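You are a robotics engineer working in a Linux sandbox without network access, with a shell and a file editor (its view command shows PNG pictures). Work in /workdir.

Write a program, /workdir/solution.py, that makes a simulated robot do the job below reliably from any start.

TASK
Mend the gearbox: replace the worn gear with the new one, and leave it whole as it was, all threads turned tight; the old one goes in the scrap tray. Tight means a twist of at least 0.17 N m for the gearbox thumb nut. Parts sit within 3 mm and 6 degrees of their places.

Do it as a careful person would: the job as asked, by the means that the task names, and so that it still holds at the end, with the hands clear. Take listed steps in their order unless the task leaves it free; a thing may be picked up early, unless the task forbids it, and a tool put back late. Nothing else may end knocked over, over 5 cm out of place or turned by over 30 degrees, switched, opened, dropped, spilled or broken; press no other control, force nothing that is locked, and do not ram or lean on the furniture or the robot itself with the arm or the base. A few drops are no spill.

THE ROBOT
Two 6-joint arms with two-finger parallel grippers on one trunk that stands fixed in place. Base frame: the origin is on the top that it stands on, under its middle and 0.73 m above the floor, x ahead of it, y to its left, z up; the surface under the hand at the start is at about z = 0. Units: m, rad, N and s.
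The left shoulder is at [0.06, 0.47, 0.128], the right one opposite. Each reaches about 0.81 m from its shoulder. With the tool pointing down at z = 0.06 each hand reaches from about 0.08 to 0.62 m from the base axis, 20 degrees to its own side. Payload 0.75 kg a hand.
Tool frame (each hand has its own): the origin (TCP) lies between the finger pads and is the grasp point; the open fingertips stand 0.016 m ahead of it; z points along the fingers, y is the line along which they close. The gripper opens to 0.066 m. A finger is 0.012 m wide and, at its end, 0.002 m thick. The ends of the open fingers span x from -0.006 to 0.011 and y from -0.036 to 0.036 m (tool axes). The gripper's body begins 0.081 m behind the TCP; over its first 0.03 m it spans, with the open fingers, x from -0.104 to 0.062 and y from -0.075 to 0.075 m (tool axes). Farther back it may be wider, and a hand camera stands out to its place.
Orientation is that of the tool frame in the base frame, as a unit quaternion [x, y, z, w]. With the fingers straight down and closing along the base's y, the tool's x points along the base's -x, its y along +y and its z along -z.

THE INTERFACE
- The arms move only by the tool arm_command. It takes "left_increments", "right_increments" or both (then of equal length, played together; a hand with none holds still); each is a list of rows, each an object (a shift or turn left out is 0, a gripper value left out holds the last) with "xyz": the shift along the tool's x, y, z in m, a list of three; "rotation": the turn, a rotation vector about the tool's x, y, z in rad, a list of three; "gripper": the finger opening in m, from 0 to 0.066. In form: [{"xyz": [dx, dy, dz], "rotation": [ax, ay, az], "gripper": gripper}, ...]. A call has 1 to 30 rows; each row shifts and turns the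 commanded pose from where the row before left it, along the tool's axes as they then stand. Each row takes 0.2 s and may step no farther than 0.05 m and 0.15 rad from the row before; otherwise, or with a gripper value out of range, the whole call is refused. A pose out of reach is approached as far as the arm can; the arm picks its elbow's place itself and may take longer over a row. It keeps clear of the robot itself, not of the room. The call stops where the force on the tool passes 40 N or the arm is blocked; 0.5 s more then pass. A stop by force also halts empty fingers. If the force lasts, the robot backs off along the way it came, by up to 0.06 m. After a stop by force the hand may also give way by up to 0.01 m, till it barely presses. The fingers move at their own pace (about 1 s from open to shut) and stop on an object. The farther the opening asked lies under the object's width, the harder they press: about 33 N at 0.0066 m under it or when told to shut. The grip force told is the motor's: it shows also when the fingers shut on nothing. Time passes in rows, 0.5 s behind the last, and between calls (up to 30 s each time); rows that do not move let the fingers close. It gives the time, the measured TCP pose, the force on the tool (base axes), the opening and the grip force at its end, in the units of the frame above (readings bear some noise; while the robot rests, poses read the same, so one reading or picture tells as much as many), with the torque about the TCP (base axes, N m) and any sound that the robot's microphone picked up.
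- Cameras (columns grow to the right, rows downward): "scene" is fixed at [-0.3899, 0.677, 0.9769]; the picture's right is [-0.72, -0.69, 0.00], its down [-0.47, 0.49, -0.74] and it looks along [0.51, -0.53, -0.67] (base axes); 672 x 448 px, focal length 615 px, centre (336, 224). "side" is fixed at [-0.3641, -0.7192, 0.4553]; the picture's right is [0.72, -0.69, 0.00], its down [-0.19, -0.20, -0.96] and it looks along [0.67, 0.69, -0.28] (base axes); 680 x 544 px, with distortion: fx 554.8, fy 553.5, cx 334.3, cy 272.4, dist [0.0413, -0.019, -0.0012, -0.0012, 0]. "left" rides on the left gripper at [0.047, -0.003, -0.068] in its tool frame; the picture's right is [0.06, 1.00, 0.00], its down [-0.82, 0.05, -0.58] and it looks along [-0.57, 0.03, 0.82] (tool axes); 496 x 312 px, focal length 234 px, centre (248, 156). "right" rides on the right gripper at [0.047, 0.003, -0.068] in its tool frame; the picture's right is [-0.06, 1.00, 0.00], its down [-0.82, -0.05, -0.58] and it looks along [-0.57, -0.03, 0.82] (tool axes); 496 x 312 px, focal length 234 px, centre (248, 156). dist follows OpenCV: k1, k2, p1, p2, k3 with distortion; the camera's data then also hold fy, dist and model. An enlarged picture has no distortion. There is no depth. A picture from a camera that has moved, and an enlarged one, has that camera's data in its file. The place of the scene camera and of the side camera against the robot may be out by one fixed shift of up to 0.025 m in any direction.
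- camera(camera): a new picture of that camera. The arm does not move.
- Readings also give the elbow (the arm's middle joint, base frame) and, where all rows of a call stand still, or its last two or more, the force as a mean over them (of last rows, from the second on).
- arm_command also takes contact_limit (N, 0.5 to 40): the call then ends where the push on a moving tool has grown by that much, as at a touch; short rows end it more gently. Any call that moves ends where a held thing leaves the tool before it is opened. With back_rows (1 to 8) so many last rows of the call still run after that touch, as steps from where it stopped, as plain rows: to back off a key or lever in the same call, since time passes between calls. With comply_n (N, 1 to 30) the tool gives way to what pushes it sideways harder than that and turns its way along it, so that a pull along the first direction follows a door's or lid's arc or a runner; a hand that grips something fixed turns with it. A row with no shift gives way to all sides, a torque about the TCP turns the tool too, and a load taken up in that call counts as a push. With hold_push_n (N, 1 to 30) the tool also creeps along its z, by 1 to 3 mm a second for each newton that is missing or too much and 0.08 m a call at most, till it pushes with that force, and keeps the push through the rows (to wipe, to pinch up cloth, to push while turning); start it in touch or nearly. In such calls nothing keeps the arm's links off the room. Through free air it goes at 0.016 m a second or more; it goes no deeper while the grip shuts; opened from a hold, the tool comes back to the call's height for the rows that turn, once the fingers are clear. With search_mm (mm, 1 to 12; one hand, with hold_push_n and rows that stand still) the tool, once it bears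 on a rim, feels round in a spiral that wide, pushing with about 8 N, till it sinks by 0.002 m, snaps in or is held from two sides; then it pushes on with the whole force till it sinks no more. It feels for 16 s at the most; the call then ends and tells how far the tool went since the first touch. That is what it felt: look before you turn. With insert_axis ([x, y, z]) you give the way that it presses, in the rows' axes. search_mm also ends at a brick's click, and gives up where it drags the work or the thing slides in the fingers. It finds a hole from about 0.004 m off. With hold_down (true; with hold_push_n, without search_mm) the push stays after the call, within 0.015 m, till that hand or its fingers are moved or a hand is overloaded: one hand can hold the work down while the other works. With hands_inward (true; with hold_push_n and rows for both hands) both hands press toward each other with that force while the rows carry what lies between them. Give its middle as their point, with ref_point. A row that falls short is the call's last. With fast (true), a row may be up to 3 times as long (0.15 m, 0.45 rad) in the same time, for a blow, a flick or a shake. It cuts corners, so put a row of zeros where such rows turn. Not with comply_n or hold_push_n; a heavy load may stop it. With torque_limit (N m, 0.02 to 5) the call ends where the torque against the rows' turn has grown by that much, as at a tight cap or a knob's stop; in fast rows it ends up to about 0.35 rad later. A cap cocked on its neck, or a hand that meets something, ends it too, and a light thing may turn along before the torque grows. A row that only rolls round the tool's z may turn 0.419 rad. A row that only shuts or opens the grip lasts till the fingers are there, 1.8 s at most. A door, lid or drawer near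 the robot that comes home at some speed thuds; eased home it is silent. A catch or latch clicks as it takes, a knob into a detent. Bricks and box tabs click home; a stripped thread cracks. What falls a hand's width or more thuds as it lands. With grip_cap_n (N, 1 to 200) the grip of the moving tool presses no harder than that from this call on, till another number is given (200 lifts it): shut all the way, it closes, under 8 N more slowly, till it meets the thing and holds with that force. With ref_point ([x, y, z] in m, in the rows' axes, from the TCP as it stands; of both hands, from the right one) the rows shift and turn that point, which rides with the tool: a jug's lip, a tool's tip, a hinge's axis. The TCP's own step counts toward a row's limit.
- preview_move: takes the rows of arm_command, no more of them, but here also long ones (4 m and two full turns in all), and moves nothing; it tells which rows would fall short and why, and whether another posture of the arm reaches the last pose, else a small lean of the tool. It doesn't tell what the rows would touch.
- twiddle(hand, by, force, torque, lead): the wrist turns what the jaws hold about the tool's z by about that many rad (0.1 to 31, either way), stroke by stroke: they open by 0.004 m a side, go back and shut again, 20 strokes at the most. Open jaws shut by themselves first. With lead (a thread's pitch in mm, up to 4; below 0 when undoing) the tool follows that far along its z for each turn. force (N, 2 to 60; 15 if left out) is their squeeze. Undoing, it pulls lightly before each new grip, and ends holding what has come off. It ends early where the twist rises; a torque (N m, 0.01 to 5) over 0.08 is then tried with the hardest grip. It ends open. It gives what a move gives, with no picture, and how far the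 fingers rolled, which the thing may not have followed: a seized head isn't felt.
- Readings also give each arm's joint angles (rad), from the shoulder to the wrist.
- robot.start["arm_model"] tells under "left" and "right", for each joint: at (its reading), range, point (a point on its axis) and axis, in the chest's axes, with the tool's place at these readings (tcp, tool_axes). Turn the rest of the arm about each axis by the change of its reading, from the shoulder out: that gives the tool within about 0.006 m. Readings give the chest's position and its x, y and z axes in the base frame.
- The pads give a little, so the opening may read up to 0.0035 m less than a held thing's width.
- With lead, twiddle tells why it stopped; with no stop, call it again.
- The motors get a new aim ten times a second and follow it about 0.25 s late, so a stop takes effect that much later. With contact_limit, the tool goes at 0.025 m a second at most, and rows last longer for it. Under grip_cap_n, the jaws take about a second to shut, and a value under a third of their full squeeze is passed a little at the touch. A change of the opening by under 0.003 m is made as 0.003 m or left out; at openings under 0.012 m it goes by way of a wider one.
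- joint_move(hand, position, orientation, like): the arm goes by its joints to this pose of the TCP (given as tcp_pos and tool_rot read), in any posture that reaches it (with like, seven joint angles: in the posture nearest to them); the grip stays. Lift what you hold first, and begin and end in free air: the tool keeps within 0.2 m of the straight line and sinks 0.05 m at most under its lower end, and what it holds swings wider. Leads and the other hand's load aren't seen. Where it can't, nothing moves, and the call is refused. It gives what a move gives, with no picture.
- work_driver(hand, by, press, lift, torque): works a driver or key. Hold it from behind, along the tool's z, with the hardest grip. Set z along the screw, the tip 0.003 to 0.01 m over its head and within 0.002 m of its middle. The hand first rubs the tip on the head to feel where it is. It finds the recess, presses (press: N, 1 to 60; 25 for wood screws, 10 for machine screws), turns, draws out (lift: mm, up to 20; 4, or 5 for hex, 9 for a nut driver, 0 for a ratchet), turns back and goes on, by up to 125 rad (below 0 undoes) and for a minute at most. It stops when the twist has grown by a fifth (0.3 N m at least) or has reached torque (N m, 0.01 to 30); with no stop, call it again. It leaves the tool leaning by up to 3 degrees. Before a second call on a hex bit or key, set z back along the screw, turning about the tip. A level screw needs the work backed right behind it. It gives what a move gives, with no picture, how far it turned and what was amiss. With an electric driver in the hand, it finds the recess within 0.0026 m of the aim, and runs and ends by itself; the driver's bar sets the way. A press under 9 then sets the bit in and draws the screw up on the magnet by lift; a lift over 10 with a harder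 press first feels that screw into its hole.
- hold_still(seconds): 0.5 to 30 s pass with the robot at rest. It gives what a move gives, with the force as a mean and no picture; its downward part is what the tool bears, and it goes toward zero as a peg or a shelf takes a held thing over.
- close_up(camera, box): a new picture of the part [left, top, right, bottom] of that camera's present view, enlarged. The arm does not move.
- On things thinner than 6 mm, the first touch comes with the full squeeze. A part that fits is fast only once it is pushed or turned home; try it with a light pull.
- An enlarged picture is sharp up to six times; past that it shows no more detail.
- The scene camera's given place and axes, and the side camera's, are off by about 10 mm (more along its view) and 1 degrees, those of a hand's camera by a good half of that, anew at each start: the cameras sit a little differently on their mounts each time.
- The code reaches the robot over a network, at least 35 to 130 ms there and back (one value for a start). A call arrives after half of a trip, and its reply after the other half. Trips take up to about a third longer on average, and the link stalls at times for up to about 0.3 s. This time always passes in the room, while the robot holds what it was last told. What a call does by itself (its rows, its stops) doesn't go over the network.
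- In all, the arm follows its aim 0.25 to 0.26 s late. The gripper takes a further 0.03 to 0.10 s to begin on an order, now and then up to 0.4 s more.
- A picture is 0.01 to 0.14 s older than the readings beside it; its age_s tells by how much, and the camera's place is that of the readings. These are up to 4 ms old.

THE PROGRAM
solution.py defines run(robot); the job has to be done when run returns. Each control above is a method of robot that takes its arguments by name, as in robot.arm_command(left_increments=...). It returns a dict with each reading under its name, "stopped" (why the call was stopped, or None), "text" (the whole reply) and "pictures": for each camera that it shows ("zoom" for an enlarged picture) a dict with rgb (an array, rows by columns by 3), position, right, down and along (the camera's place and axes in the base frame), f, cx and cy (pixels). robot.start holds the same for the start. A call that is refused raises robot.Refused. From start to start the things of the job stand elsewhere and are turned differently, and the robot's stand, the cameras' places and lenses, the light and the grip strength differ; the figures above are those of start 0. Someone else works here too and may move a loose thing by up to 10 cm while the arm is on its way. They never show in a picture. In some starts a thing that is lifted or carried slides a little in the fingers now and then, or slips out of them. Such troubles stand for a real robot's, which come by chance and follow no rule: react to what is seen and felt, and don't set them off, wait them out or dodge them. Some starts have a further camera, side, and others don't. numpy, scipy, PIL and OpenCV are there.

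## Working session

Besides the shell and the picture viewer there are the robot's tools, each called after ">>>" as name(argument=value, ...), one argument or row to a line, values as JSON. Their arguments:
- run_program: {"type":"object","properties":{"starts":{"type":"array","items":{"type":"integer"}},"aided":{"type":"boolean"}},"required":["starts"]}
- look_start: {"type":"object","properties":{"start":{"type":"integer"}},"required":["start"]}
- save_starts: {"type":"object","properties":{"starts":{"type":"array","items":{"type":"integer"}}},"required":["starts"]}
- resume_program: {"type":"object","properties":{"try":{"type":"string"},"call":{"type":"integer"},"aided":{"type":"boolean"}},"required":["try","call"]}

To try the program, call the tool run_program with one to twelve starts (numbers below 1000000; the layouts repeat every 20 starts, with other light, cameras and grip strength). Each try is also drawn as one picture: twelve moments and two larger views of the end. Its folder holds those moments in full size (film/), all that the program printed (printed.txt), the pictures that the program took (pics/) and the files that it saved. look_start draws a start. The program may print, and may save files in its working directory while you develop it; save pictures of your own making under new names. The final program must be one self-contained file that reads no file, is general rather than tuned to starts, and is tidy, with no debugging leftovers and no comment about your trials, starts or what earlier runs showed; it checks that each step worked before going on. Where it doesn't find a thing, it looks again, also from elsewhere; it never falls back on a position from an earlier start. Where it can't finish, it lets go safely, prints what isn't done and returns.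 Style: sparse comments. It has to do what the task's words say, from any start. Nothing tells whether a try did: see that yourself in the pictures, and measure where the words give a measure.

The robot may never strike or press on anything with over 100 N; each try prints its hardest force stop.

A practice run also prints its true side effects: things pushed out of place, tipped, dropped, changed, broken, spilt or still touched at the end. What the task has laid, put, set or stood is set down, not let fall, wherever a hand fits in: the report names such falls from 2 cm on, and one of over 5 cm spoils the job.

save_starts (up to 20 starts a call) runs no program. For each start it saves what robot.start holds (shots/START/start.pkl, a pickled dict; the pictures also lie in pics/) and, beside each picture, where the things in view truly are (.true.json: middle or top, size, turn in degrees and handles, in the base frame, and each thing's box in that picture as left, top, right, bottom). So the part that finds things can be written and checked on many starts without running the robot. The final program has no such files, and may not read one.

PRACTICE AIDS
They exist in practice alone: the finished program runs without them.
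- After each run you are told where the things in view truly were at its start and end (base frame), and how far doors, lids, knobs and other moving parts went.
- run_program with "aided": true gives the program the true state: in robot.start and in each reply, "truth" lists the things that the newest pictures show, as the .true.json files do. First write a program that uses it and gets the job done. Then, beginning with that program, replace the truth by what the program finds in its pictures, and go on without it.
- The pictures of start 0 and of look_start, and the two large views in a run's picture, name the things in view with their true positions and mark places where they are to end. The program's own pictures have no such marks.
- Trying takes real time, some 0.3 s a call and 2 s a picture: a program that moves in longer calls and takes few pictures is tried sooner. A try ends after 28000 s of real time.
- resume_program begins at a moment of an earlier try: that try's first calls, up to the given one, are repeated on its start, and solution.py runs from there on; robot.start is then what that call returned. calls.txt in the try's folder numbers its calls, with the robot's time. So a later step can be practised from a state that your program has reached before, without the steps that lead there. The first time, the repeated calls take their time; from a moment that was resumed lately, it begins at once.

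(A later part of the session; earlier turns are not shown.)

```bash
cd /workdir; cat dev/job.py
```

```text
from kit import *
from arm import *
from devlog import note, show, checkpoint
#<
REACH = 0.548  # from the shoulder, with the fingers straight down
CLEAR = 0.112  # a height over everything on the bench
GAP = 0.015  # how much wider than a part the fingers open
WRIST = 2.9  # how far the wrist turns to either side
TWIST = 0.17
TIP, PADS = np.array([0, 0, 0.0145]), np.array([0, 0, 0.008])
MEETING = np.array([0.22, 0, 0.27])
TURNS = np.array([0, 30, -30, 60, -60, 90, -90, 120, -120]) * DEG
NUDGES = np.array([(0, 0), (0, 0), (0, 1), (0, -1), (1, 0), (-1, 0)]) * 1.1 * MM


def room(things, points):
    """How far each set of points stays from the things."""
    return np.min([t.distance(points).min(-1) for t in things], 0)


def opening(width):
    return min(width + GAP, 0.066)


def levelled(T, height):
    """A thing that seems to lean only a little lies flat."""
    if tilt(T) > 3.5 * DEG:
        return T
    return raised(pose(apply(T, UP * height), align(T[:3, 2], UP) @ T[:3, :3]), -height)


class Job:
    def __init__(self, robot):
        self.robot = robot
        self.arms = [Arm(robot, "left"), Arm(robot, "right")]
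        self.survey, self.case_lost = Survey(self.arms), True
        self.nuts, self.bridge, self.middle, self.tray = [nut(STUD), nut(-STUD)], bridge(), middle_gear(), scrap_tray()
        self.worn, self.new = first_gear("worn gear", "brown"), first_gear("new gear", "white")
        self.new.mounted, self.new.lost, self.tray.lost = False, True, True
        self.parts = self.nuts + [self.bridge, self.middle, self.worn, self.new, self.tray]
        self.arm, self.held, self.hold = self.arms[0], None, None
        self.kept_free = {}

    # Where things are

    def where(self, part):
        if part is self.held:
            return self.arm.here() @ self.hold
        return self.seat(part, part.height) if part.mounted else part.pose

    def seat(self, part, height=0.0):
        return raised(self.survey.case @ part.seat, height)

    def gearbox(self):
        back = np.eye(4) if self.survey.case is None else inv(self.survey.case)
        shape = CASE + [OUTPUT_GEAR]
        for part in self.parts:
            if part.mounted:
                shape.append(Placed(raised(part.seat, part.height), part.solids, part is self.bridge))
            elif not part.lost:
                shape.append(Placed(back @ self.where(part), part.solids, False))
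        return shape

    def obstacles(self, *but):
        loose = [Placed(self.where(p), p.solids) for p in self.parts if p not in but and not p.lost]
        return POLE + [Placed(self.survey.case, BULK)] + loose

    def distance(self, arm, T):
        return apart(T[..., :3, 3], arm.shoulder)

    def arm_for(self, *places):
        """The arm that reaches all these places, else the one nearest to the first."""
        best = min(self.arms, key=lambda arm: max(self.distance(arm, T) for T in places))
        if all(self.distance(best, T) < REACH for T in places):
            return best
        return min(self.arms, key=lambda arm: self.distance(arm, places[0]))

    def heading(self, arm):
        """Along the gearbox, away from the arm's shoulder."""
        along = self.survey.case[:3, 1] * np.sign(self.survey.case[:3, 1] @ (self.survey.case[:3, 3] - arm.shoulder))
        return np.arctan2(along[1], along[0])

    def hand_on(self, arm, part, T, turn_by=0.0):
        if part.round:
            return pose(apply(T, UP * part.grip), align(UP, T[:3, 2]) @ downward(self.heading(arm) + turn_by))
        along = T[:3, :3] @ self.survey.case[:3, :3].T @ downward(self.heading(arm))
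        return pose(apply(T, UP * part.grip), along) @ pose((0.018, 0, 0))

    def ease(self, part, hand, width):
        """The room that the hand has at a part, or its slack in reach if that is less; enough counts as no more."""
        in_tray = not self.tray.lost and apart(hand[:3, 3], self.tray.pose[:3, 3]) < 0.035
        things = self.obstacles(part, self.tray) if in_tray else self.obstacles(part)
        slack = self.arm.slack(hand @ pose((0, 0, -0.045)))
        return min(room(things, apply(hand, hand_points(opening(width)))), slack, 6 * MM)

    def grasp(self, part):
        """The hand's pose and the width that it closes on. The hand turns, shifts or leans for room and reach."""
        T = self.where(part)
        if part.mounted:
            return self.hand_on(self.arm, part, T), part.width
        if part.round:
            hands = [(self.hand_on(self.arm, part, T, a), part.width) for a in TURNS]
        else:
            shifts = [pose((x, y, 0)) for x in (0, -0.02, -0.04) for y in (0, 0.004, -0.004)]
            hands = [(self.hand_on(self.arm, part, T) @ shift, part.width) for shift in shifts]
        if part is self.middle and tilt(T) > 10 * DEG:
            across = downward(np.arctan2(-T[1, 2], -T[0, 2])) @ turn([0, min(65 * DEG - tilt(T), 0), 0])
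            hands.append((pose(apply(T, UP * part.top / 2), across) @ pose(-PADS), 2 * part.radius))
        leans = [pose(TIP, turn([0, a * DEG, 0])) @ pose(-TIP - UP * abs(a) * 0.1 * MM) for a in (0, -12, 12, -24, 24)]
        grasps = [(hand @ lean, width) for lean in leans for hand, width in hands if tilt(hand @ lean) > 140 * DEG]
        if not grasps:
            raise Trouble("the %s lies too steeply" % part.name)
        return max(grasps, key=lambda grasp: self.ease(part, *grasp))

    def carrying(self, T, heading=None):
        """The hand's pose that brings the held part to T."""
        if self.held.round:
            R = downward(self.heading(self.arm) if heading is None else heading) @ self.hold[:3, :3]
            T = pose(T[:3, 3], align(R[:, 2], T[:3, 2]) @ R)
        return T @ inv(self.hold)

    def free_spot(self, part, arms):
        """A place on the board, or else on the table beside it, with room for the part and these arms' fingers."""
        rim = strokes(level(part.rim, 0.008), level(np.roll(part.rim, -1, 0), 0.008), 0.01)[:, :3]
        grid = scatter(UP * BOARD, 0.33, 0.01)[:, :3, 3]
        foot = (grid[:, None] + rim)[..., :2]
        on_board = ((foot > BOARD_SPAN[0] + 0.005) & (foot < BOARD_SPAN[1] - 0.005)).all((1, 2))
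        beside = (foot < BOARD_SPAN[0] - 0.02).all(1).any(1) & (foot < BOARD_SPAN[1]).all((1, 2))
        grid[beside, 2] = 0
        grid = grid[on_board | beside]
        T = pose(R=self.survey.case[:3, :3])
        places = apply(self.survey.case, grid)
        things = self.obstacles(part) + [Placed(K, p.solids) for p, K in self.kept_free.items() if p is not part]
        spare = np.minimum(room(things, apply(T, rim) + places[:, None]) - 0.018, places[:, 0] - 0.11)
        for arm in arms:
            hand = self.hand_on(arm, part, T)
            away = apart(hand[:3, 3] + places, arm.shoulder)
            fingers = apply(hand, hand_points(opening(part.width)))
            spare = np.minimum(spare, room(things, fingers + places[:, None]) - 0.008)
            spare = np.minimum(spare, 3 * np.minimum(REACH - 0.008 - away, away - 0.25))
        if spare.max() < -0.004:
            raise Trouble("there is no room for the %s" % part.name)
        merit = np.clip(spare, 0, 0.012) + 10 * np.minimum(spare, 0) + 0.7 * grid[:, 2]
        return pose(places[np.argmax(merit - 0.03 * apart(places, self.where(part)[:3, 3]))], T[:3, :3])

    # Looking

    def look(self, needed=True):
        """Sees the gearbox, which corrects its place and the hand's."""
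        arm = self.arm
        view = arm.picture()
        prior, cov = self.survey.expect(arm)
        fit = locate(view, self.gearbox(), prior, 2 * cov + spread(.5, .5, .5, .2, .2, .2), arm.cover())
        show(self, "look", view, fit, prior)
        if fit.share > 0.35 and fit.hits > 15:
            self.survey.learn(arm, fit.X, 4 * fit.cov)
        elif needed and fit.count > 45:
            self.case_lost = True
            raise Trouble("the gearbox is not where it was")
        return view

    def cover(self, part):
        """Tells which points of the camera's frame the fingers, the gearbox or the other parts hide."""
        back, fingers = inv(self.arm.eye()), self.arm.cover()
        if part is self.held or part.mounted:
            return fingers
        others = [p for p in self.parts if p not in (part, self.tray) and not p.lost]
        things = [Placed(back @ self.survey.case, CASE, False)]
        things += [Placed(back @ self.where(p), p.solids, False) for p in others]
        return lambda P: np.any([fingers(P)] + [t.hides(P, np.zeros(3), 0) for t in things], 0)

    def see(self, part, guess, cov, view=None, enough=0.22):
        """The part's pose near a guess, or None if it isn't there."""
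        arm = self.arm
        X = inv(arm.eye()) @ guess
        middle = apply(X, UP * part.top / 2)
        zoom = (1500 + 50 * part.teeth) * middle[2] / arm.lens.f if part.teeth else 1
        if zoom > 1.4:
            view = arm.close_up(middle, zoom)
        elif view is None:
            view = arm.picture()
        twists = (0,)
        if part.teeth:
            twists = np.arange(-1, 2) / 3 * 2 * np.pi / part.teeth
            cov = cov + spread(0, 0, 0, 0, 0, 150 / part.teeth)
        fit = locate(view, part.exact, X, cov, self.cover(part), part.rough, twists)
        colour = colouring(view, fit.X[None], part.colours[:1])[0] / part.colours[0][2]
        show(self, "see", view, fit, X, part, colour)
        good = fit.share > enough and fit.hits > 10 and colour > 0.2 and facing(fit.X) > 0.35
        return arm.eye() @ fit.X if good else None

    def measure(self, view=None):
        """Sees how the held part sits in the fingers."""
        if self.arm.width < self.held.width / 2:
            raise Trouble("the %s left the fingers" % self.held.name)
        for cov in (spread(1.5, .4, 1.5, .7, 3, .7), spread(4, .5, 4, 1.5, 10, 3)):
            T = self.see(self.held, self.where(self.held), moved(cov, pose(-PADS) @ self.hold), view)
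            if T is not None:
                self.hold = inv(self.arm.here()) @ T
                return
        note("UNMEASURED", self.held.name)

    def lookouts(self, hints, middle):
        """Leads a hand from one point of view to the next: over the hints, then over the bench, from a middle out."""
        top = [np.array([x, y, 0]) for x in (0.2, 0.38) for y in (-0.36, -0.18, 0, 0.18, 0.36)]
        top.sort(key=lambda p: apart(p, middle))
        for turn_by in (0, 1.1, -1.1):
            for target in hints + top:
                arm = self.arm if self.held else min(self.arms, key=lambda a: apart(target, a.shoulder))
                outward = (target - arm.shoulder)[:2]
                heading = np.arctan2(outward[1], outward[0]) + turn_by
                place = outward - 0.11 * np.array([np.cos(heading), np.sin(heading)])
                place *= np.clip(np.linalg.norm(place), 0.22, 0.52) / np.linalg.norm(place)
                place = np.clip(place + arm.shoulder[:2], (0.17, -0.45), (0.45, 0.45))
                if place[0] - target[0] > 0.05:
                    heading = np.arctan2(*(target[:2] - place)[::-1])
                self.use(arm)
                self.travel(arm.within_reach(pose(np.r_[place, 0.18], downward(heading))), None if self.held else 0.066)
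                if arm.sureness < 0.8 and not self.held:
                    arm.see_fingers()
                yield arm.picture() if self.case_lost else self.look(needed=False)

    def overview(self):
        return View(self.robot.camera(camera="scene")["pictures"]["scene"])

    def find_gearbox(self):
        scene = self.overview()
        T, share = spot_gearbox(scene, scene.told, self.gearbox())
        note("scene gearbox", None if T is None else T[:2, 3], share)
        for view in self.lookouts([T[:3, 3]] if share > 0.3 else [], (0.3, 0)):
            T, share = spot_gearbox(view, self.arm.eye(), self.gearbox(), self.arm.cover())
            note("hand gearbox", None if T is None else T[:2, 3], share)
            if share > 0.4:
                self.survey.restart(T)
                self.case_lost = False
                self.look()
                return
        raise LookupError("the gearbox is nowhere to be seen")

    def doubt_of(self, part, T, eye, lean):
        """The covariance of a pose that was guessed from one picture."""
        ray = np.r_[apply(inv(T), eye[:3, 3]), 0, 0, 0] * 0.03
        cov = spread(2, 2, 2, lean, lean, 0.1) if part.round else spread(6, 6, 2, lean / 3, lean / 3, 6)
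        return moved(cov, pose(-UP * part.top / 2)) + np.outer(ray, ray)

    def candidates(self, part, view, eye, cover=None):
        """Likely poses of a part: level ones on the bench, and for a fallen part any on the gearbox too."""
        pitch, yaws = (2.5 * MM, (0,)) if part.round else (7 * MM, np.arange(-90, 90, 9) * DEG)
        places = scatter(np.array([0.03, 0, BOARD]), 0.4, pitch, yaws)
        beside = CASE[0].distance(places[:, :3, 3])
        above = [pose(UP * (z - BOARD)) @ places[beside < 0.012] for z in (CASE_TOP, 0.056, 0.07, 0.083) if part.fallen]
        places = self.survey.case @ np.vstack([places[(places[:, 0, 3] < 0.19) & (beside > 0.008)]] + above)
        at = places[:, :3, 3]
        nearest = np.minimum(*(apart(at, arm.shoulder) for arm in self.arms))
        in_reach = (at[:, 0] > 0.04) & (nearest > 0.13) & (nearest < 0.62)
        places = places[in_reach & (apart(at, eye[:3, 3]) < 1.3 * eye[2, 3])]
        for twin in self.parts:
            if twin is not part and twin.name == part.name and not twin.lost:
                ray = self.where(twin)[:3, 3] - eye[:3, 3]
                aside = np.linalg.norm(np.cross(places[:, :3, 3] - eye[:3, 3], ray), axis=1) / np.linalg.norm(ray)
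                places = places[aside > 0.017]
        looks = part.colours, part.solids, 0.7 if part.round else 2
        found = sweep(view, eye, places, *looks, cover, 3)
        note("candidates", part.name, [(np.round(T[:3, 3], 3).tolist(), round(float(s), 2)) for T, s in found])
        found = [T for T, score in found if score > max(0.75, 0.8 * found[0][1])]
        if part.fallen and cover is not None:
            lean, shift = (30, 6) if part is self.middle else (15, 0)
            found += [polish(view, eye, T, self.doubt_of(part, T, eye, lean) + spread(shift, shift, shift, 0, 0, 0), *looks)
                      for T in found]
        return found

    def fell_back(self, part):
        """Sees whether a part that slipped out now sits on its shaft or stud."""
        self.use(self.arm_for(self.seat(part)))
        self.travel(raised(self.hand_on(self.arm, part, self.seat(part)), part.rise + 0.035), opening(part.width))
        view = self.look(needed=False)
        for height in np.arange(0, part.rise + 0.003, 0.005):
            T = self.see(part, self.seat(part, height), spread(.7, .7, 2.5, 2, 2, .5), view, 0.4)
            if T is not None and apart(T[:3, 3], self.seat(part)[:3, 3]) < 3 * MM and tilt(T) < 5 * DEG:
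                part.mounted, part.lost, part.fallen = True, False, False
< truncated lines 281-436 >
...ck_up(self, part, *goals):
        """Gets the part into a hand. A gear caught by its rim or its pinion, both wider than its hub, is turned over."""
        if self.held is None:
            if part.lost:
                self.hunt(part)
            self.use(self.arm_for(self.where(part), *goals))
            self.fetch(part)
        for _ in range(3):
            if part is not self.middle or self.arm.width < part.width:
                return
            self.hand_over(part)
        raise Trouble("the %s does not come the right way up" % part.name)

    def pick_up_for(self, part, goal):
        """Gets the part into a hand that reaches the goal, by way of the board if need be."""
        for _ in range(4):
            self.pick_up(part, goal)
            if self.distance(self.arm, goal) < REACH or self.arm is self.arm_for(goal):
                return
            self.lay(self.free_spot(part, self.arms))
        raise Trouble("no hand reaches the place of the %s" % part.name)

    # Fitting

    def line_up(self, nudge=(0, 0), wrist=None):
        """Holds the part right over its shaft or stud; returns the hand's pose as a function of the part's height."""
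        arm, part, heading = self.arm, self.held, None

        def at(height):
            return self.carrying(self.seat(part, height) @ pose((*nudge, 0)), heading)

        self.travel(at(part.rise + 0.02))
        self.measure(self.look())
        slid = miss(inv(self.hand_on(arm, part, self.seat(part))) @ self.seat(part), self.hold)
        lean = np.arccos(np.clip(-self.hold[2, 2], -1, 1))
        note("HOLD", part.name, np.round(slid[:3] * 1e3, 1), round(lean / DEG, 1))
        if np.linalg.norm(slid[:2]) > (4 if wrist is None else 1.6) * MM or abs(slid[2]) > 4 * MM or lean > 8 * DEG:
            self.lay(self.free_spot(part, [arm]))
            raise Trouble("the %s slid in the fingers" % part.name)
        if wrist is not None:
            arm.roll_to(wrist)
            heading = arm.heading()
        arm.move(at(part.rise + 0.005), pace=0.008)
        for _ in range(2):
            self.measure(self.look())
            off = miss(self.where(part), at(part.rise + 0.005) @ self.hold)
            arm.settle(at(part.rise + 0.005), self.hold[:3, 3], height=2 * MM, lean=(0.8 if part.round else 0.3) * DEG)
            if np.linalg.norm(off[:2]) < 2.5 * MM:
                break
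        return at

    def height_of(self, part):
        return self.where(part)[2, 3] - self.seat(part)[2, 3]

    def fit(self, part):
        """Slides a gear or the bridge down to its seat."""
        for nudge in NUDGES:
            self.pick_up_for(part, self.seat(part))
            arm, at = self.arm, self.line_up(nudge)
            arm.move(at(part.rise - 0.007), pace=0.003, free=False)
            note("ENTER", part.name, round(self.height_of(part) * 1e3, 1), arm.force)
            if self.height_of(part) < part.rise - 0.003:
                arm.move(at(-0.0025), pace=0.006, free=False)
                self.survey.stir(0.7 * MM, 0.4 * DEG)
                self.measure(self.look())
                off = gap(self.seat(part), self.where(part))
                note("SEAT", part.name, np.round(off[:3] * 1e3, 1), round(tilt(self.where(part)) / DEG, 1), arm.force)
                if np.linalg.norm(off[:2]) < 2.5 * MM and off[2] < 2 * MM and tilt(self.where(part)) < 2.5 * DEG:
                    self.let_go()
                    part.mounted = True
                    arm.move(raised(arm.here(), 0.03), pace=0.015)
                    return
            arm.move(raised(arm.here(), part.rise + 0.012 - self.height_of(part)), pace=0.008, free=False)
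            self.survey.stir(1 * MM, 0.5 * DEG)
        raise Trouble("the %s does not go on" % part.name)

    # The thumb nuts

    def nut_height(self, nut, guess, doubt=1.5):
        T = self.see(nut, self.seat(nut, guess), spread(.4, .4, doubt, .3, .3, .1), self.look())
        return None if T is None else T[2, 3] - self.seat(nut)[2, 3]

    def embrace(self, nut, wrist, check):
        """Brings the open fingers round a nut on its stud, with the wrist wound up."""
        arm, width = self.arm, nut.width + 0.01

        def over(by):
            return pose(apply(self.where(nut), UP * (nut.grip + by)), downward(arm.heading()))

        if np.linalg.norm(miss(arm.here(), over(0))[:3]) < 0.008:
            arm.roll_to(wrist, width)
        else:
            self.travel(raised(self.hand_on(arm, nut, self.where(nut)), 0.026), width)
            self.look()
            for angle in (wrist,) if arm.rolled else (-0.4 * wrist, wrist):
                arm.roll_to(angle)
                self.look()
            arm.rolled = check = True
            arm.settle(over(0.024), side=1.2 * MM, height=3 * MM, lean=1 * DEG)
            arm.move(over(0), pace=0.008)
        if check:
            seen = self.nut_height(nut, nut.height)
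            note("NUT", round(nut.height * 1e3, 2), "seen", seen and round(seen * 1e3, 2))
            if seen is None:
                raise Trouble("the thumb nut can't be seen")
            if abs(seen - nut.height) > 1.5 * MM:
                nut.height = float(np.clip(seen, 0, THREAD))
        arm.settle(over(0), PADS, side=0.6 * MM, height=1.8 * MM, lean=0.7 * DEG)

    def stroke(self, nut, wrist, **options):
        arm, before = self.arm, self.arm.q[5]
        whole = arm.roll_to(wrist, 0, **options)
        self.survey.stir(0.7 * MM, 0.3 * DEG)
        note("STROKE", arm.clock, whole, arm.width, round(arm.q[5], 3), arm.reply[arm.side + "_moment"])
        if abs(arm.width - nut.width + 0.001) > 0.004:
            raise Trouble("the fingers lost the thumb nut")
        nut.height = float(np.clip(nut.height + (arm.q[5] - before) / (2 * np.pi) * PITCH, 0, THREAD + 0.5 * MM))
        return whole

    def comes_off(self, nut):
        """Pulls lightly, and sees whether the nut comes along."""
        arm, before = self.arm, self.arm.here()
        arm.move(raised(before, 0.004), free=False)
        lifted = arm.here()[2, 3] - before[2, 3]
        seen = self.nut_height(nut, min(nut.height, THREAD) + lifted / 2, 2.5)
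        note("PULL", round(lifted * 1e3, 1), "height", round(nut.height * 1e3, 2), "seen", seen and round(seen * 1e3, 2), arm.force)
        if seen is not None and seen > THREAD + 1.5 * MM:
            nut.height = seen
            return True
        arm.move(before, free=False)
        return False

    def unscrew(self, nut):
        self.use(self.arm_for(self.where(nut)))
        for count in range(12):
            self.embrace(nut, -WRIST, count % 2 == 0)
            self.stroke(nut, WRIST)
            if nut.height > THREAD - 0.3 * MM and self.comes_off(nut):
                self.take_up(nut)
                return
        raise Trouble("the thumb nut does not come off")

    def start_thread(self, nut):
        for nudge in NUDGES:
            self.pick_up_for(nut, self.seat(nut))
            arm, at = self.arm, self.line_up(nudge, WRIST)
            arm.move(at(THREAD - 0.003), pace=0.004, free=False)
            note("ENTER", nut.name, round(self.height_of(nut) * 1e3, 1), arm.force)
            if apart(self.where(nut)[:3, 3], at(0) @ self.hold[:, 3]) > 2.2 * MM:
                arm.move(raised(arm.here(), 0.012), pace=0.008, free=False)
                continue
            nut.mounted, nut.height, self.held = True, THREAD, None
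            self.stroke(nut, -WRIST)
            if not self.comes_off(nut):
                return
            self.take_up(nut)
        raise Trouble("the thumb nut does not take")

    def inch(self):
        """Turns the wrist clockwise by a small step and tells the twist that it takes."""
        arm = self.arm
        arm.play(arm.roll_rows(-0.05) + [{}])
        note("TIGHT", round(arm.q[5], 3), arm.reply[arm.side + "_moment"][2], arm.width)
        return arm.reply[arm.side + "_moment"][2]

    def tighten(self, nut):
        """Turns until the twist, less the wrist's own friction, is well over what is asked. Regrips after a slip."""
        arm = self.arm
        for margin in (1.8, 1.6, 1.3):
            self.embrace(nut, 1.2, True)
            friction = np.mean([self.inch() for _ in range(5)][1:])
            arm.grip(0)
            self.survey.stir(1 * MM, 1.5 * DEG)
            width, twists = arm.width, [self.inch() - friction for _ in range(2)]
            while arm.width > width - 0.8 * MM:
                twists.append(self.inch() - friction)
                twist = np.mean(twists[-3:])
                if twist > margin * TWIST:
                    note("TIGHTENED", "friction %.2f twist %.2f" % (friction, twist), len(twists), margin, width, arm.width)
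                    return True
                if len(twists) > 7 and twist < np.mean(twists[-8:-5]) + 0.02:
                    break
            note("REGRIP", np.round(twists, 2), width, arm.width)
            if max(twists) < TWIST:
                break
        return False

    def screw_on(self, nut):
        if nut.lost:
            self.hunt(nut)
        if nut.mounted:
            self.use(self.arm_for(self.where(nut)))
        else:
            self.start_thread(nut)
        for count in range(12):
            self.embrace(nut, WRIST, count % 2 == 0)
            near = nut.height < 1.5 * MM
            whole = self.stroke(nut, -WRIST, pace=0.2 if near else 0.41, torque_limit=0.06 if near else 0.12)
            if count in (2, 6) and nut.height > THREAD - 1.8 * MM and self.comes_off(nut):
                self.take_up(nut)
                break
            if not whole and nut.height < 1.5 * MM and self.tighten(nut):
                self.arm.grip(nut.width + 0.01)
                nut.height = 0.0
                seen = self.nut_height(nut, 0)
                note("NUT home", seen)
                if seen is not None and seen < 1.5 * MM:
                    self.arm.move(raised(self.arm.here(), 0.03), pace=0.015)
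                    return
        raise Trouble("the thumb nut does not get tight")

    # The job

    def survey_bench(self):
        for part in (self.tray, self.new):
            if part.lost:
                self.hunt(part)
        for part, goal in ((self.new, self.seat(self.new)), (self.worn, self.tray.pose)):
            if self.distance(self.arm_for(self.where(part), goal), goal) > REACH - 0.005:
                self.kept_free[part] = self.free_spot(part, self.arms)
                break
        for part in (self.bridge, self.middle):
            self.kept_free[part] = self.free_spot(part, [self.arm_for(self.seat(part))])

    def set_aside(self, part):
        if part.lost:
            self.hunt(part)
        if part.mounted and part in self.nuts:
            self.unscrew(part)
        elif part.mounted or part.fallen or self.held is part:
            self.pick_up(part)
        if self.held is part:
            self.lay(self.free_spot(part, [self.arm]))

    def tray_floor(self):
        return pose(self.tray.pose[:3, 3] * [1, 1, 0] + UP * (BOARD + 0.004))

    def scrap(self, part):
        for _ in range(3):
            if self.tray.lost:
                self.hunt(self.tray)
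            self.pick_up_for(part, self.tray.pose)
            self.travel(self.carrying(raised(self.tray_floor(), 0.11)))
            self.measure(self.look())
            self.observe(self.tray, 5)
            self.lay(self.tray_floor())
            self.arm.move(raised(self.arm.here(), 0.06), width=0.066)
            self.observe(self.tray, 5)
            off = gap(self.tray.pose, part.pose)
            note("SCRAP", np.round(off[:3] * 1e3, 1))
            if abs(off[0]) < 0.031 and abs(off[1]) < 0.019 and tilt(part.pose) < 10 * DEG:
                return
        raise Trouble("the %s is not in the tray" % part.name)

    def recover(self):
        """Gets the hand back to where a step can begin again."""
        arm, part = self.arm, self.held
        if part is not None:
            arm.grip(0)
            if arm.width < part.width / 2:
                part.pose, part.lost, part.fallen, self.held = self.where(part), True, True, None
        if self.held is None:
            arm.grip(opening(max(arm.width, 0.02)))
        rise = CLEAR + 0.03 - arm.here()[2, 3]
        if rise > 0:
            arm.move(arm.within_reach(raised(arm.here(), rise)), pace=0.012, free=False)

    def steps(self):
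        yield "find the tray and the new gear", self.survey_bench, ()
        for part in self.nuts + [self.bridge, self.middle]:
            yield "take off the " + part.name, self.set_aside, (part,)
        yield "lay the worn gear in the scrap tray", self.scrap, (self.worn,)
        for part in (self.new, self.middle, self.bridge):
            yield "fit the " + part.name, self.fit, (part,)
        for part in self.nuts:
            yield "screw the thumb nut on tight", self.screw_on, (part,)

    def attempt(self, action, arguments):
        bumps = 0
        for count in range(7):
            try:
                if count:
                    self.recover()
                for arm in self.arms:
                    if not arm.sureness:
                        arm.see_fingers()
                if self.case_lost:
                    self.find_gearbox()
                return action(*arguments)
            except Trouble as trouble:
                print("Trying again:", trouble)
                note("TROUBLE", self.arm.clock, trouble)
                bumps += "force" in str(trouble)
                if bumps == 3:
                    raise LookupError("the hand keeps meeting something")
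        raise LookupError("it went wrong too often")

    def withdraw(self):
        """Sets down what is held and takes both hands away."""
        for _ in range(3):
            try:
                if self.held is not None:
                    self.recover()
                if self.held is not None:
                    if self.arm.width > 0.04:
                        self.hold = pose(PADS + UP * self.held.radius, downward(0))
                    self.lay(self.free_spot(self.held, [self.arm]))
                if self.arm.width < 0.03:
                    self.arm.grip(0.04)
                for arm in sorted(self.arms, key=lambda a: a is not self.arm):
                    if not arm.parked:
                        self.park(arm)
                return
            except Trouble:
                pass

    def work(self):
        steps = list(self.steps())
        for done, (name, action, arguments) in enumerate(steps):
            checkpoint(self, done, name)
            try:
                self.attempt(action, arguments)
            except Exception as reason:
                note("CRASH", __import__("traceback").format_exc())
                print("Giving up at '%s': %s." % (name, reason))
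                print("Not done: %s." % "; ".join(each[0] for each in steps[done:]))
                return
        print("The gearbox is mended.")


def run(robot):
    job = Job(robot)
    job.work()
    job.withdraw()
```

```bash
cd /workdir; sed -n 275,445p dev/job.py
```

```text
        self.travel(raised(self.hand_on(self.arm, part, self.seat(part)), part.rise + 0.035), opening(part.width))
        view = self.look(needed=False)
        for height in np.arange(0, part.rise + 0.003, 0.005):
            T = self.see(part, self.seat(part, height), spread(.7, .7, 2.5, 2, 2, .5), view, 0.4)
            if T is not None and apart(T[:3, 3], self.seat(part)[:3, 3]) < 3 * MM and tilt(T) < 5 * DEG:
                part.mounted, part.lost, part.fallen = True, False, False
                part.height = max(gap(self.seat(part), T)[2], 0.0)
                return True
        return False

    def hunt(self, part):
        """Finds a part that isn't where it was, or hasn't been seen yet."""
        if part.fallen and self.fell_back(part):
            return
        scene = self.overview()
        hints = self.candidates(part, scene, scene.told)
        if part.pose is not None:
            hints = [T for T in hints if apart(T[:3, 3], part.pose[:3, 3]) < 0.15][:1] + [part.pose] + hints
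        middle = self.survey.case if part.pose is None else part.pose
        for view in self.lookouts([T[:3, 3] for T in hints], middle[:3, 3]):
            eye = self.arm.eye()
            for T in self.candidates(part, view, eye, self.arm.cover()):
                T = self.see(part, T, self.doubt_of(part, T, eye, 10), view, 0.4)
                if T is not None and apply(T, UP * part.top / 2)[2] > -0.005:
                    part.pose, part.lost = levelled(T, part.top), False
                    return
        raise LookupError("the %s is nowhere to be seen" % part.name)

    def observe(self, part, doubt):
        """Sees a part again where it should be."""
        if part.mounted:
            self.look()
            return
        lean = 5 if part.fallen else 1.5
        T = self.see(part, part.pose, spread(doubt, doubt, doubt, lean, lean, 0.1 if part.round else 2), enough=0.3)
        if T is None:
            part.lost = True
            raise Trouble("the %s is not where it was" % part.name)
        part.pose = levelled(T, part.top)

    # Moving

    def travel(self, goal, width=None):
        """Goes to a pose, over the top of everything."""
        arm, here = self.arm, self.arm.here()
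        height = CLEAR + (0.015 if self.held is None else max(0.015, self.hold[2, 3]))
        height += 0.025 * any(p.fallen for p in self.parts)
        way = [goal]
        if apart(here[:3, 3], goal[:3, 3]) > 0.012:
            low = [T for T in (here, goal) if T[2, 3] < height - 0.003]
            way = [arm.within_reach(raised(T, height - T[2, 3])) for T in low] + way
        roll = arm.joints_for(goal, np.r_[arm.q[:5], 0])[5]
        if abs(roll - arm.aim[5]) > 1.5:
            if here[2, 3] < height - 0.003 and len(way) > 1:
                arm.move(way.pop(0))
            arm.roll_to(roll)
        arm.move(*way, width=width)

    def park(self, arm):
        self.arm, side = arm, np.sign(arm.shoulder[1])
        self.travel(pose(arm.shoulder * [1, 1, 0] + [0.29, -0.07 * side, 0.22], downward(-0.8 * side)))
        arm.parked = True

    def use(self, arm):
        for other in self.arms:
            if other is not arm and not other.parked:
                self.park(other)
        self.arm = arm

    def fetch(self, part):
        hand, width = self.grasp(part)
        self.travel(hand @ pose((0, 0, -0.045)), opening(width))
        self.observe(part, 4)
        hand, span = self.grasp(part)
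        if span != width:
            self.arm.grip(opening(span))
        self.close_on(part, hand, span)
        self.take_up(part)

    def close_on(self, part, hand, width):
        arm, hand = self.arm, inv(self.where(part)) @ hand
        above = self.where(part) @ hand @ pose((0, 0, -0.024))
        if np.linalg.norm(miss(arm.here(), above)[:2]) > 0.005:
            arm.move(above, pace=0.015)
        arm.move(self.where(part) @ hand @ pose((0, 0, -0.006)), pace=0.012)
        before = self.where(part)
        self.observe(part, 1.5)
        goal = shifted(before @ hand, miss(before, self.where(part))[:3]) if part.round else self.where(part) @ hand
        arm.settle(goal, PADS, side=0.7 * MM, height=1.1 * MM, lean=1.2 * DEG)
        arm.grip(0)
        note("GRIP", part.name, arm.clock, arm.width, np.round(gap(goal, arm.here()) * 1e3, 1))
        if abs(arm.width - width + 0.001) > 0.004:
            part.lost = not part.mounted
            raise Trouble("the fingers missed the %s" % part.name)

    def take_up(self, part):
        arm, rise = self.arm, part.rise + 0.006 - part.height if part.mounted else 0.012
        self.hold, self.held = inv(arm.here()) @ self.where(part), part
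        self.hold[1, 3] = 0
        part.mounted, part.fallen, part.height = False, False, 0.0
        arm.move(raised(arm.here(), rise), pace=0.008, free=False)
        self.survey.stir(0.5 * MM, 0.3 * DEG)

    def let_go(self):
        part, self.held.pose = self.held, self.where(self.held)
        self.arm.grip(opening(max(part.width, self.arm.width)))
        self.held = None

    def lay(self, T):
        """Sets the held part down at T and sees that it lies there."""
        arm, part = self.arm, self.held
        heading = max(self.heading(arm) + TURNS, key=lambda a: self.ease(part, self.carrying(T, a), part.width))
        self.travel(self.carrying(raised(T, 0.02), heading))
        self.measure()
        arm.move(self.carrying(raised(T, -0.003), heading), pace=0.008, free=False)
        self.measure()
        short = apply(self.where(part), level(part.rim, 0))[:, 2].max() - T[2, 3]
        note("LAY", part.name, arm.clock, np.round(T[:3, 3], 3), "short", round(short * 1e3, 1), arm.force)
        if short > 0.006:
            self.kept_free[Part("something", part.solids, [])] = T
            raise Trouble("something is in the way of the %s" % part.name)
        self.let_go()
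        self.kept_free.pop(part, None)
        arm.move(raised(arm.here(), 0.035), pace=0.02)
        self.observe(part, 2)

    def hand_over(self, part):
        """Passes the held gear to the other hand, which takes it by its far side."""
        giver = self.arm
        taker = self.arms[giver is self.arms[0]]
        side = np.sign(giver.shoulder[1])
        ready = {giver: pose(MEETING + [0, 0.15 * side, 0], downward(-side * np.pi / 2))}
        ready[taker] = shifted(ready[giver], np.array([0, -0.3 * side, 0]))
        far = self.hold @ pose(UP * part.top, np.diag([1.0, -1, -1]))
        pitch = np.pi / 2 - max(np.arctan2(-far[0, 2], far[2, 2]), 0) / 2
        self.travel(ready[giver])
        giver.move(pose(MEETING, turn([-side * pitch, 0, 0]) @ ready[giver][:3, :3]))
        self.arm, self.held, part.pose, part.fallen = taker, None, giver.here() @ far, True
        keeper, other = giver, taker

        def hand():
            return pose(apply(part.pose, UP * part.grip), align(UP, part.pose[:3, 2]) @ ready[taker][:3, :3])

        try:
            self.travel(ready[taker], opening(part.width))
            taker.move(hand() @ pose((0, 0, -0.085)))
            doubt = spread(16, 16, 8, 3, 3, .1)
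            part.pose = polish(taker.picture(), taker.eye(), part.pose, doubt, part.colours, part.solids, 0.7)
            self.observe(part, 5)
            taker.move(hand() @ pose((0, 0, -0.04)))
            self.observe(part, 3)
            self.close_on(part, hand(), part.width)
            keeper, other, self.hold = taker, giver, inv(taker.here()) @ part.pose
        finally:
            self.held, part.lost, part.fallen = part, False, False
            other.grip(opening(other.width))
            other.move(other.here() @ pose((0, 0, -0.07)), pace=0.015, free=False)
            other.move(ready[other])
            self.use(keeper)
            keeper.move(ready[keeper])

    def pick_up(self, part, *goals):
        """Gets the part into a hand. A gear caught by its rim or its pinion, both wider than its hub, is turned over."""
        if self.held is None:
            if part.lost:
                self.hunt(part)
            self.use(self.arm_for(self.where(part), *goals))
            self.fetch(part)
        for _ in range(3):
            if part is not self.middle or self.arm.width < part.width:
                return
```

```bash
cd /workdir; cat dev/arm.py
```

```text
from vis import *
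from devlog import note
from scipy.linalg import block_diag
#<
JOINTS = [0, 1, 3, 4, 5, 6]
PLAY = np.array([3, 17.5, 8.5, 4, 5, 3.5]) * 1e-3
LEVERS = np.array([0.3, 0.3, 0.2, 0.1, 0.1, 0.01])
STRETCH = 0.6
UP = np.array([0, 0, 1.0])


class Trouble(Exception):
    """A step went wrong and may be tried again."""


def downward(yaw):
    """Fingers down; the hand camera looks toward the heading yaw."""
    return turn([0, 0, yaw]) @ np.diag([-1.0, 1, -1])


def miss(A, B):
    """Shift and turn from pose A to pose B, in the outer axes."""
    return np.r_[B[:3, 3] - A[:3, 3], Rotation.from_matrix(B[:3, :3] @ A[:3, :3].T).as_rotvec()]


def shifted(T, x):
    return pose(T[:3, 3] + x[:3], turn(x[3:]) @ T[:3, :3] if len(x) > 3 else T[:3, :3])


def raised(T, by):
    return shifted(T, UP * by)


def hand_points(opening):
    """Points on the outside of the fingers, the camera and the gripper's body, in the tool frame."""
    fingers = [(x, side * (opening / 2 + 0.002 + 0.385 * h), 0.0145 - h) for h in np.arange(0, 0.09, 0.012)
               for x in (-0.003 - 0.31 * h, 0.002, 0.008 + 0.22 * h) for side in (-1, 1)]
    camera = [(x, y, -0.05) for x in (0.03, 0.055, 0.08) for y in (-0.025, 0, 0.025)]
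    body = [(x, y, -0.081) for x in (-0.104, -0.02, 0.062) for y in (-0.075, 0, 0.075)]
    return np.array(fingers + camera + body)


class Chain:
    def __init__(self, model, chest):
        self.tool = chest @ pose(model["tcp"], Rotation.from_matrix(np.array(model["tool_axes"]).T).as_matrix())
        axes = np.array(model["axis"])[JOINTS] @ chest[:3, :3].T
        self.sense = np.r_[np.ones(5), -np.sign(axes[5] @ self.tool[:3, 2])]
        self.axes = axes * (self.sense / np.linalg.norm(axes, axis=1))[:, None]
        self.zero = np.array(model["at"])[JOINTS] * self.sense
        self.range = np.array(model["range"])[JOINTS]
        self.points = apply(chest, np.array(model["point"])[JOINTS])

    def forward(self, q):
        T, points, axes = np.eye(4), [], []
        for point, axis, R in zip(self.points, self.axes, turn(self.axes * (q - self.zero)[:, None])):
            points.append(apply(T, point))
            axes.append(T[:3, :3] @ axis)
            T = T @ pose(point - R @ point, R)
        T = T @ self.tool
        return T, np.vstack([np.cross(axes, T[:3, 3] - np.array(points)).T, np.array(axes).T])

    def solve(self, goal, q):
        for _ in range(40):
            T, J = self.forward(q)
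            e = miss(T, goal)
            if np.abs(e).max() < 1e-6:
                break
            dq = np.linalg.solve(J.T @ J + 1e-5 * np.eye(6), J.T @ e)
            q = np.clip(q + dq / max(1, np.abs(dq).max() / 0.3), self.range[:, 0] + 0.03, self.range[:, 1] - 0.03)
        return q


class Friction:
    """Learns where each joint's aim rests, and how far it has to lead before the joint slides."""

    def __init__(self):
        self.rest, self.play = np.zeros(6), PLAY.copy()
        self.cov = np.tile(np.diag([4e-3, 1.2e-3]) ** 2, (6, 1, 1))

    def doubt(self, amount):
        self.cov[:, 0, 0] += np.square(amount)

    def learn(self, way, lag, travel):
        self.doubt(8e-4 + 0.01 * np.minimum(travel, 0.5) + 0.02 * min(travel @ LEVERS, 0.2))
        self.cov[:, 1, 1] += 1.3e-4 ** 2
        for j in np.flatnonzero(way):
            h = np.array([1, way[j]])
            gain = self.cov[j] @ h / (h @ self.cov[j] @ h + (1.4e-3 + 0.03 * min(travel[j], 0.05)) ** 2)
            change = gain * (lag[j] - self.rest[j] - way[j] * self.play[j])
            self.rest[j] += change[0]
            self.play[j] = np.clip(self.play[j] + change[1], 0.5 * PLAY[j], 2 * PLAY[j])
            self.cov[j] -= np.outer(gain, h @ self.cov[j])


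class Arm:
    """One arm. Poses given to it and told by it are true ones, in the base frame."""

    def __init__(self, robot, side):
        self.robot, self.side = robot, side
        start = robot.start
        self.chain = Chain(start["arm_model"][side], pose(start["chest position"], np.array(start["chest axes"]).T))
        self.shoulder = self.chain.points[1]
        self.friction, self.bias = Friction(), np.zeros(12)
        self.take(start)
        self.aim = self.q.copy()
        self.lens = View(start["pictures"][side])
        self.told_mount = inv(self.lens.told) @ self.reading
        self.fingers, self.mount, self.sureness = self.told_mount, self.told_mount, 0
        self.last_look, self.rolled, self.parked = self.q, False, False

    def see_fingers(self):
        """Sees where the fingers truly are before the hand's camera."""
        shots = []
        for width in (0.03, 0.066):
            self.grip(width)
            shots.append((self.picture(), self.width))
        X, share = find_fingers(shots, self.told_mount)
        note("FINGERS", self.side, round(share, 2), np.round(gap(self.told_mount, X)[:3] * 1e3, 1))
        if share > self.sureness:
            if not self.sureness or np.linalg.norm(gap(self.fingers, X)[:3]) > 2 * MM:
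                self.fingers = self.mount = X
            self.sureness = share

    def cover(self):
        return finger_cover(self.fingers, self.width)

    def take(self, reply):
        s = self.side
        self.reply, self.clock = reply, reply["clock"]
        self.width, self.force = reply[s + "_width"], np.array(reply[s + "_contact_force"])
        self.reading = pose(reply[s + "_tcp_pos"], Rotation.from_quat(reply[s + "_tool_rot"]).as_matrix())
        self.q = self.chain.solve(self.reading, np.array(reply[s + "_joint angles"])[JOINTS] * self.chain.sense)

    def error(self, q):
        """How far the hand truly is from its reading."""
        return self.chain.forward(q)[1] @ self.bias[:6] + self.bias[6:]

    def here(self):
        return shifted(self.reading, self.error(self.q))

    def eye(self):
        return self.here() @ inv(self.mount)

    def heading(self):
        R = self.here()
        return np.arctan2(-R[1, 0], -R[0, 0])

    def slack(self, T):
        """How much farther the arm could stretch with the hand at T."""
        wrist = apply(shifted(T, -self.error(self.q)), apply(inv(self.chain.tool), self.chain.points[4]))
        return STRETCH - np.linalg.norm(wrist - self.shoulder)

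    def within_reach(self, T):
        inward = (self.shoulder - T[:3, 3]) * [1, 1, 0]
        return shifted(T, inward / np.linalg.norm(inward) * 1.3 * max(0.003 - self.slack(T), 0))

    def joints_for(self, goal, q=None):
        q = self.q if q is None else q
        for _ in range(2):
            q = self.chain.solve(shifted(goal, -self.error(q)), q)
        return q

    def rows(self, aims):
        """Turns joint aims into rows of tool steps."""
        rows, last = [], self.chain.forward(self.aim)[0]
        for q in aims:
            T = self.chain.forward(q)[0]
            x = gap(last, T)
            n = int(max(np.linalg.norm(x[:3]) / 0.049, np.linalg.norm(x[3:]) / 0.149)) + 1
            for k in range(n):
                xyz = turn(-x[3:] * k / n) @ x[:3] / n
                rows.append({"xyz": np.round(xyz, 6).tolist(), "rotation": np.round(x[3:] / n, 6).tolist()})
            last = T
        self.aim = np.array(aims[-1])
        return rows

    def roll_rows(self, by, most=0.41):
        """Rows that turn the wrist by so much, anticlockwise seen from behind the hand."""
        n = int(abs(by) / most) + 1
        self.aim[5] += by
        return [{"rotation": [0, 0, -by / n]} for _ in range(n)]

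    def roll_to(self, angle, width=None, pace=0.41, **options):
        """Sets the fingers, then turns the wrist. Tells whether it got there without a stop on torque."""
        grip = [] if width is None else [{"gripper": float(width)}]
        return self.play(grip + self.roll_rows(angle - self.aim[5], pace), **options)

    def play(self, rows, **options):
        self.parked = False
        for i in range(0, len(rows), 30):
            try:
                self.take(self.robot.arm_command(**{self.side + "_increments": rows[i:i + 30]}, **options))
            except self.robot.Refused as refusal:
                self.aim = self.q + self.friction.rest
                raise Trouble(str(refusal))
            why = self.reply["stopped"]
            if why:
                note("    STOP", self.clock, why)
                self.aim = self.q.copy()
                self.friction.rest[:] = 0
                self.friction.doubt(0.004 + PLAY)
                if options and "torque" in why:
                    return False
                raise Trouble(why.split(";")[0])
        return True

    def follow(self, path, width=None, free=True):
        """Leads the joints along a path, taking up each one's friction play, and then eases off."""
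        friction = self.friction
        aims, last, way, run = [], self.q, np.zeros(6), np.zeros(6)
        for q in path:
            going = np.abs(q - last) > 5e-4
            run = np.where(going & (np.sign(q - last) != way), 0, run) + going * np.abs(q - last)
            way = np.where(going, np.sign(q - last), way)
            last = np.where(going, q, last)
            aims.append(last + friction.rest + way * friction.play)
        rows = self.rows(aims + [aims[-1], last + friction.rest])
        if width is not None:
            rows[0]["gripper"] = float(width)
        self.play(rows)
        note("    went", self.clock, len(rows), np.round((last - path[0]) * 1e3, 1), "short", np.round((last - self.q) * 1e3, 1), "rest", np.round(friction.rest * 1e3, 1), "play", np.round(friction.play * 1e3, 1))
        if free:
            friction.learn(way, aims[-1] - self.q, run)

    def line(self, goal, pace=0.03, start=None, q=None):
        """Joint path of a straight move that starts and ends softly."""
        A = self.here() if start is None else start
        q = self.q if q is None else q
        x = miss(A, goal)
        a, b = miss(self.chain.forward(q)[0], A), self.error(self.joints_for(goal, q))
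        n = int(np.ceil(1.25 * max(np.linalg.norm(x[:3]) / pace, np.linalg.norm(x[3:]) / 0.14, 1e-6)))
        path = []
        for t in np.arange(1, n + 1) / n:
            t = 0.3 * t + 0.7 * t * t * (3 - 2 * t)
            T = shifted(shifted(A, t * x), -(a + t * (b - a)))
            last, q = q, self.chain.solve(T, q)
            if np.abs(miss(self.chain.forward(q)[0], T)).max() > 0.01 or np.abs(q - last).max() > 0.5:
                raise Trouble("the arm can't go that way")
            path.append(q)
        return path

    def move(self, *goals, pace=0.03, **options):
        path, start = [], None
        for goal in goals:
            if self.slack(goal) < -0.005:
                raise Trouble("a place is out of reach")
            path += self.line(goal, pace, start, path[-1] if path else None)
            start = goal
        self.follow(path, **options)

    def settle(self, goal, point=(0, 0, 0), side=0.4 * MM, height=1.2 * MM, lean=0.5 * DEG):
        """Creeps until a point of the tool is at its place, moving as few joints as possible."""
        goal, lever = goal @ pose(point), goal[:3, :3] @ point
        scale = 1 / np.array([side, side, height, lean, lean, lean])
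        for attempt in range(14):
            e = miss(self.here() @ pose(point), goal) * scale
            note("    settle", self.side, np.round(e / scale / ([MM] * 3 + [DEG] * 3), 1))
            if max(np.hypot(e[0], e[1]), abs(e[2]), np.hypot(e[3], e[4]), abs(e[5])) < 1 + 0.02 * attempt ** 2:
                return
            J = self.chain.forward(self.q)[1]
            J = np.vstack([J[:3] + np.cross(J[3:].T, lever).T, J[3:]]) * scale[:, None]
            options = []
            for code in range(1, 64):
                used = (code >> np.arange(6)) & 1 > 0
                dq = np.zeros(6)
                dq[used] = np.linalg.lstsq(J[:, used], e, rcond=None)[0]
                options.append((((J @ dq - e) ** 2).sum() + ((J * 8e-4)[:, used] ** 2).sum(), code, dq))
            dq = min(options)[2]
            self.follow([self.q + dq / max(1, np.abs(dq).max() / 0.1)])
        raise Trouble("the hand does not get to its place")

    def grip(self, width):
        self.play([{"gripper": float(width)}])

    def picture(self):
        return View(self.robot.camera(camera=self.side)["pictures"][self.side])

    def close_up(self, point, zoom):
        """An enlarged picture round a point of the camera's frame."""
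        half = self.lens.size / 2 / min(zoom, 6)
        middle = np.clip(self.lens.project(point), half, self.lens.size - half)
        box = [int(round(b)) for b in np.r_[middle - half, middle + half]]
        return View(self.robot.close_up(camera=self.side, box=box)["pictures"]["zoom"])


class Survey:
    """A Kalman filter for the gearbox's place, each arm's reading error and its camera's mount."""

    def __init__(self, arms):
        self.case, self.arms = None, arms
        one = [np.eye(6) * 0.012 ** 2, spread(6, 6, 5, 2.5, 2.5, 2.5), spread(2.5, 1.2, 0.05, 0.4, 0.4, 0.02)]
        self.cov = block_diag(np.zeros((3, 3)), *one, *one)

    def restart(self, case):
        self.case = case
        self.cov[:3], self.cov[:, :3] = 0, 0
        self.stir(12 * MM, 2.5 * DEG)

    def stir(self, shift, twist):
        self.cov[:3, :3] += np.diag([shift, shift, twist]) ** 2

    def slot(self, arm):
        return 3 + 18 * self.arms.index(arm)

    def doubt(self, arm, cov):
        i = self.slot(arm) + 6
        self.cov[i:i + 6, i:i + 6] += cov

    def effect(self, arm):
        """How the state's errors show in the hand's pose as seen against the gearbox."""
        T, J = arm.here(), arm.chain.forward(arm.q)[1]
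        d, i = T[:3, 3] - self.case[:3, 3], self.slot(arm)
        H = np.zeros((6, len(self.cov)))
        H[[0, 1, 5, 0, 1], [0, 1, 2, 2, 2]] = -1, -1, -1, d[1], -d[0]
        H[:, i:i + 18] = np.c_[J, np.eye(6), -np.kron(np.eye(2), T[:3, :3])]
        return H

    def expect(self, arm):
        """The gearbox's pose in the camera's frame, and its covariance."""
        travel = np.abs(arm.q - arm.last_look) @ LEVERS
        arm.last_look = arm.q
        self.doubt(arm, spread(1, 1, 1, .35, .35, .35) * (0.02 + travel / 0.1))
        T, H = arm.here(), self.effect(arm)
        H = np.kron(np.eye(2), T[:3, :3].T) @ H
        return arm.mount @ inv(T) @ self.case, moved(H @ self.cov @ H.T, inv(T) @ self.case)

    def learn(self, arm, X, cov):
        T, H = self.case @ inv(X) @ arm.mount, self.effect(arm)
        A = np.kron(np.eye(2), T[:3, :3])
        noise = A @ moved(cov, inv(self.case) @ T) @ A.T + spread(.1, .1, .1, .05, .05, .05)
        gain = self.cov @ H.T @ np.linalg.inv(H @ self.cov @ H.T + noise)
        x = gain @ miss(arm.here(), T)
        self.cov -= gain @ H @ self.cov
        self.cov = (self.cov + self.cov.T) / 2
        self.case = shifted(self.case, np.array([x[0], x[1], 0, 0, 0, x[2]]))
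        for each in self.arms:
            i = self.slot(each)
            each.bias = each.bias + x[i:i + 12]
            each.mount = each.mount @ step(x[i + 12:i + 18])
```

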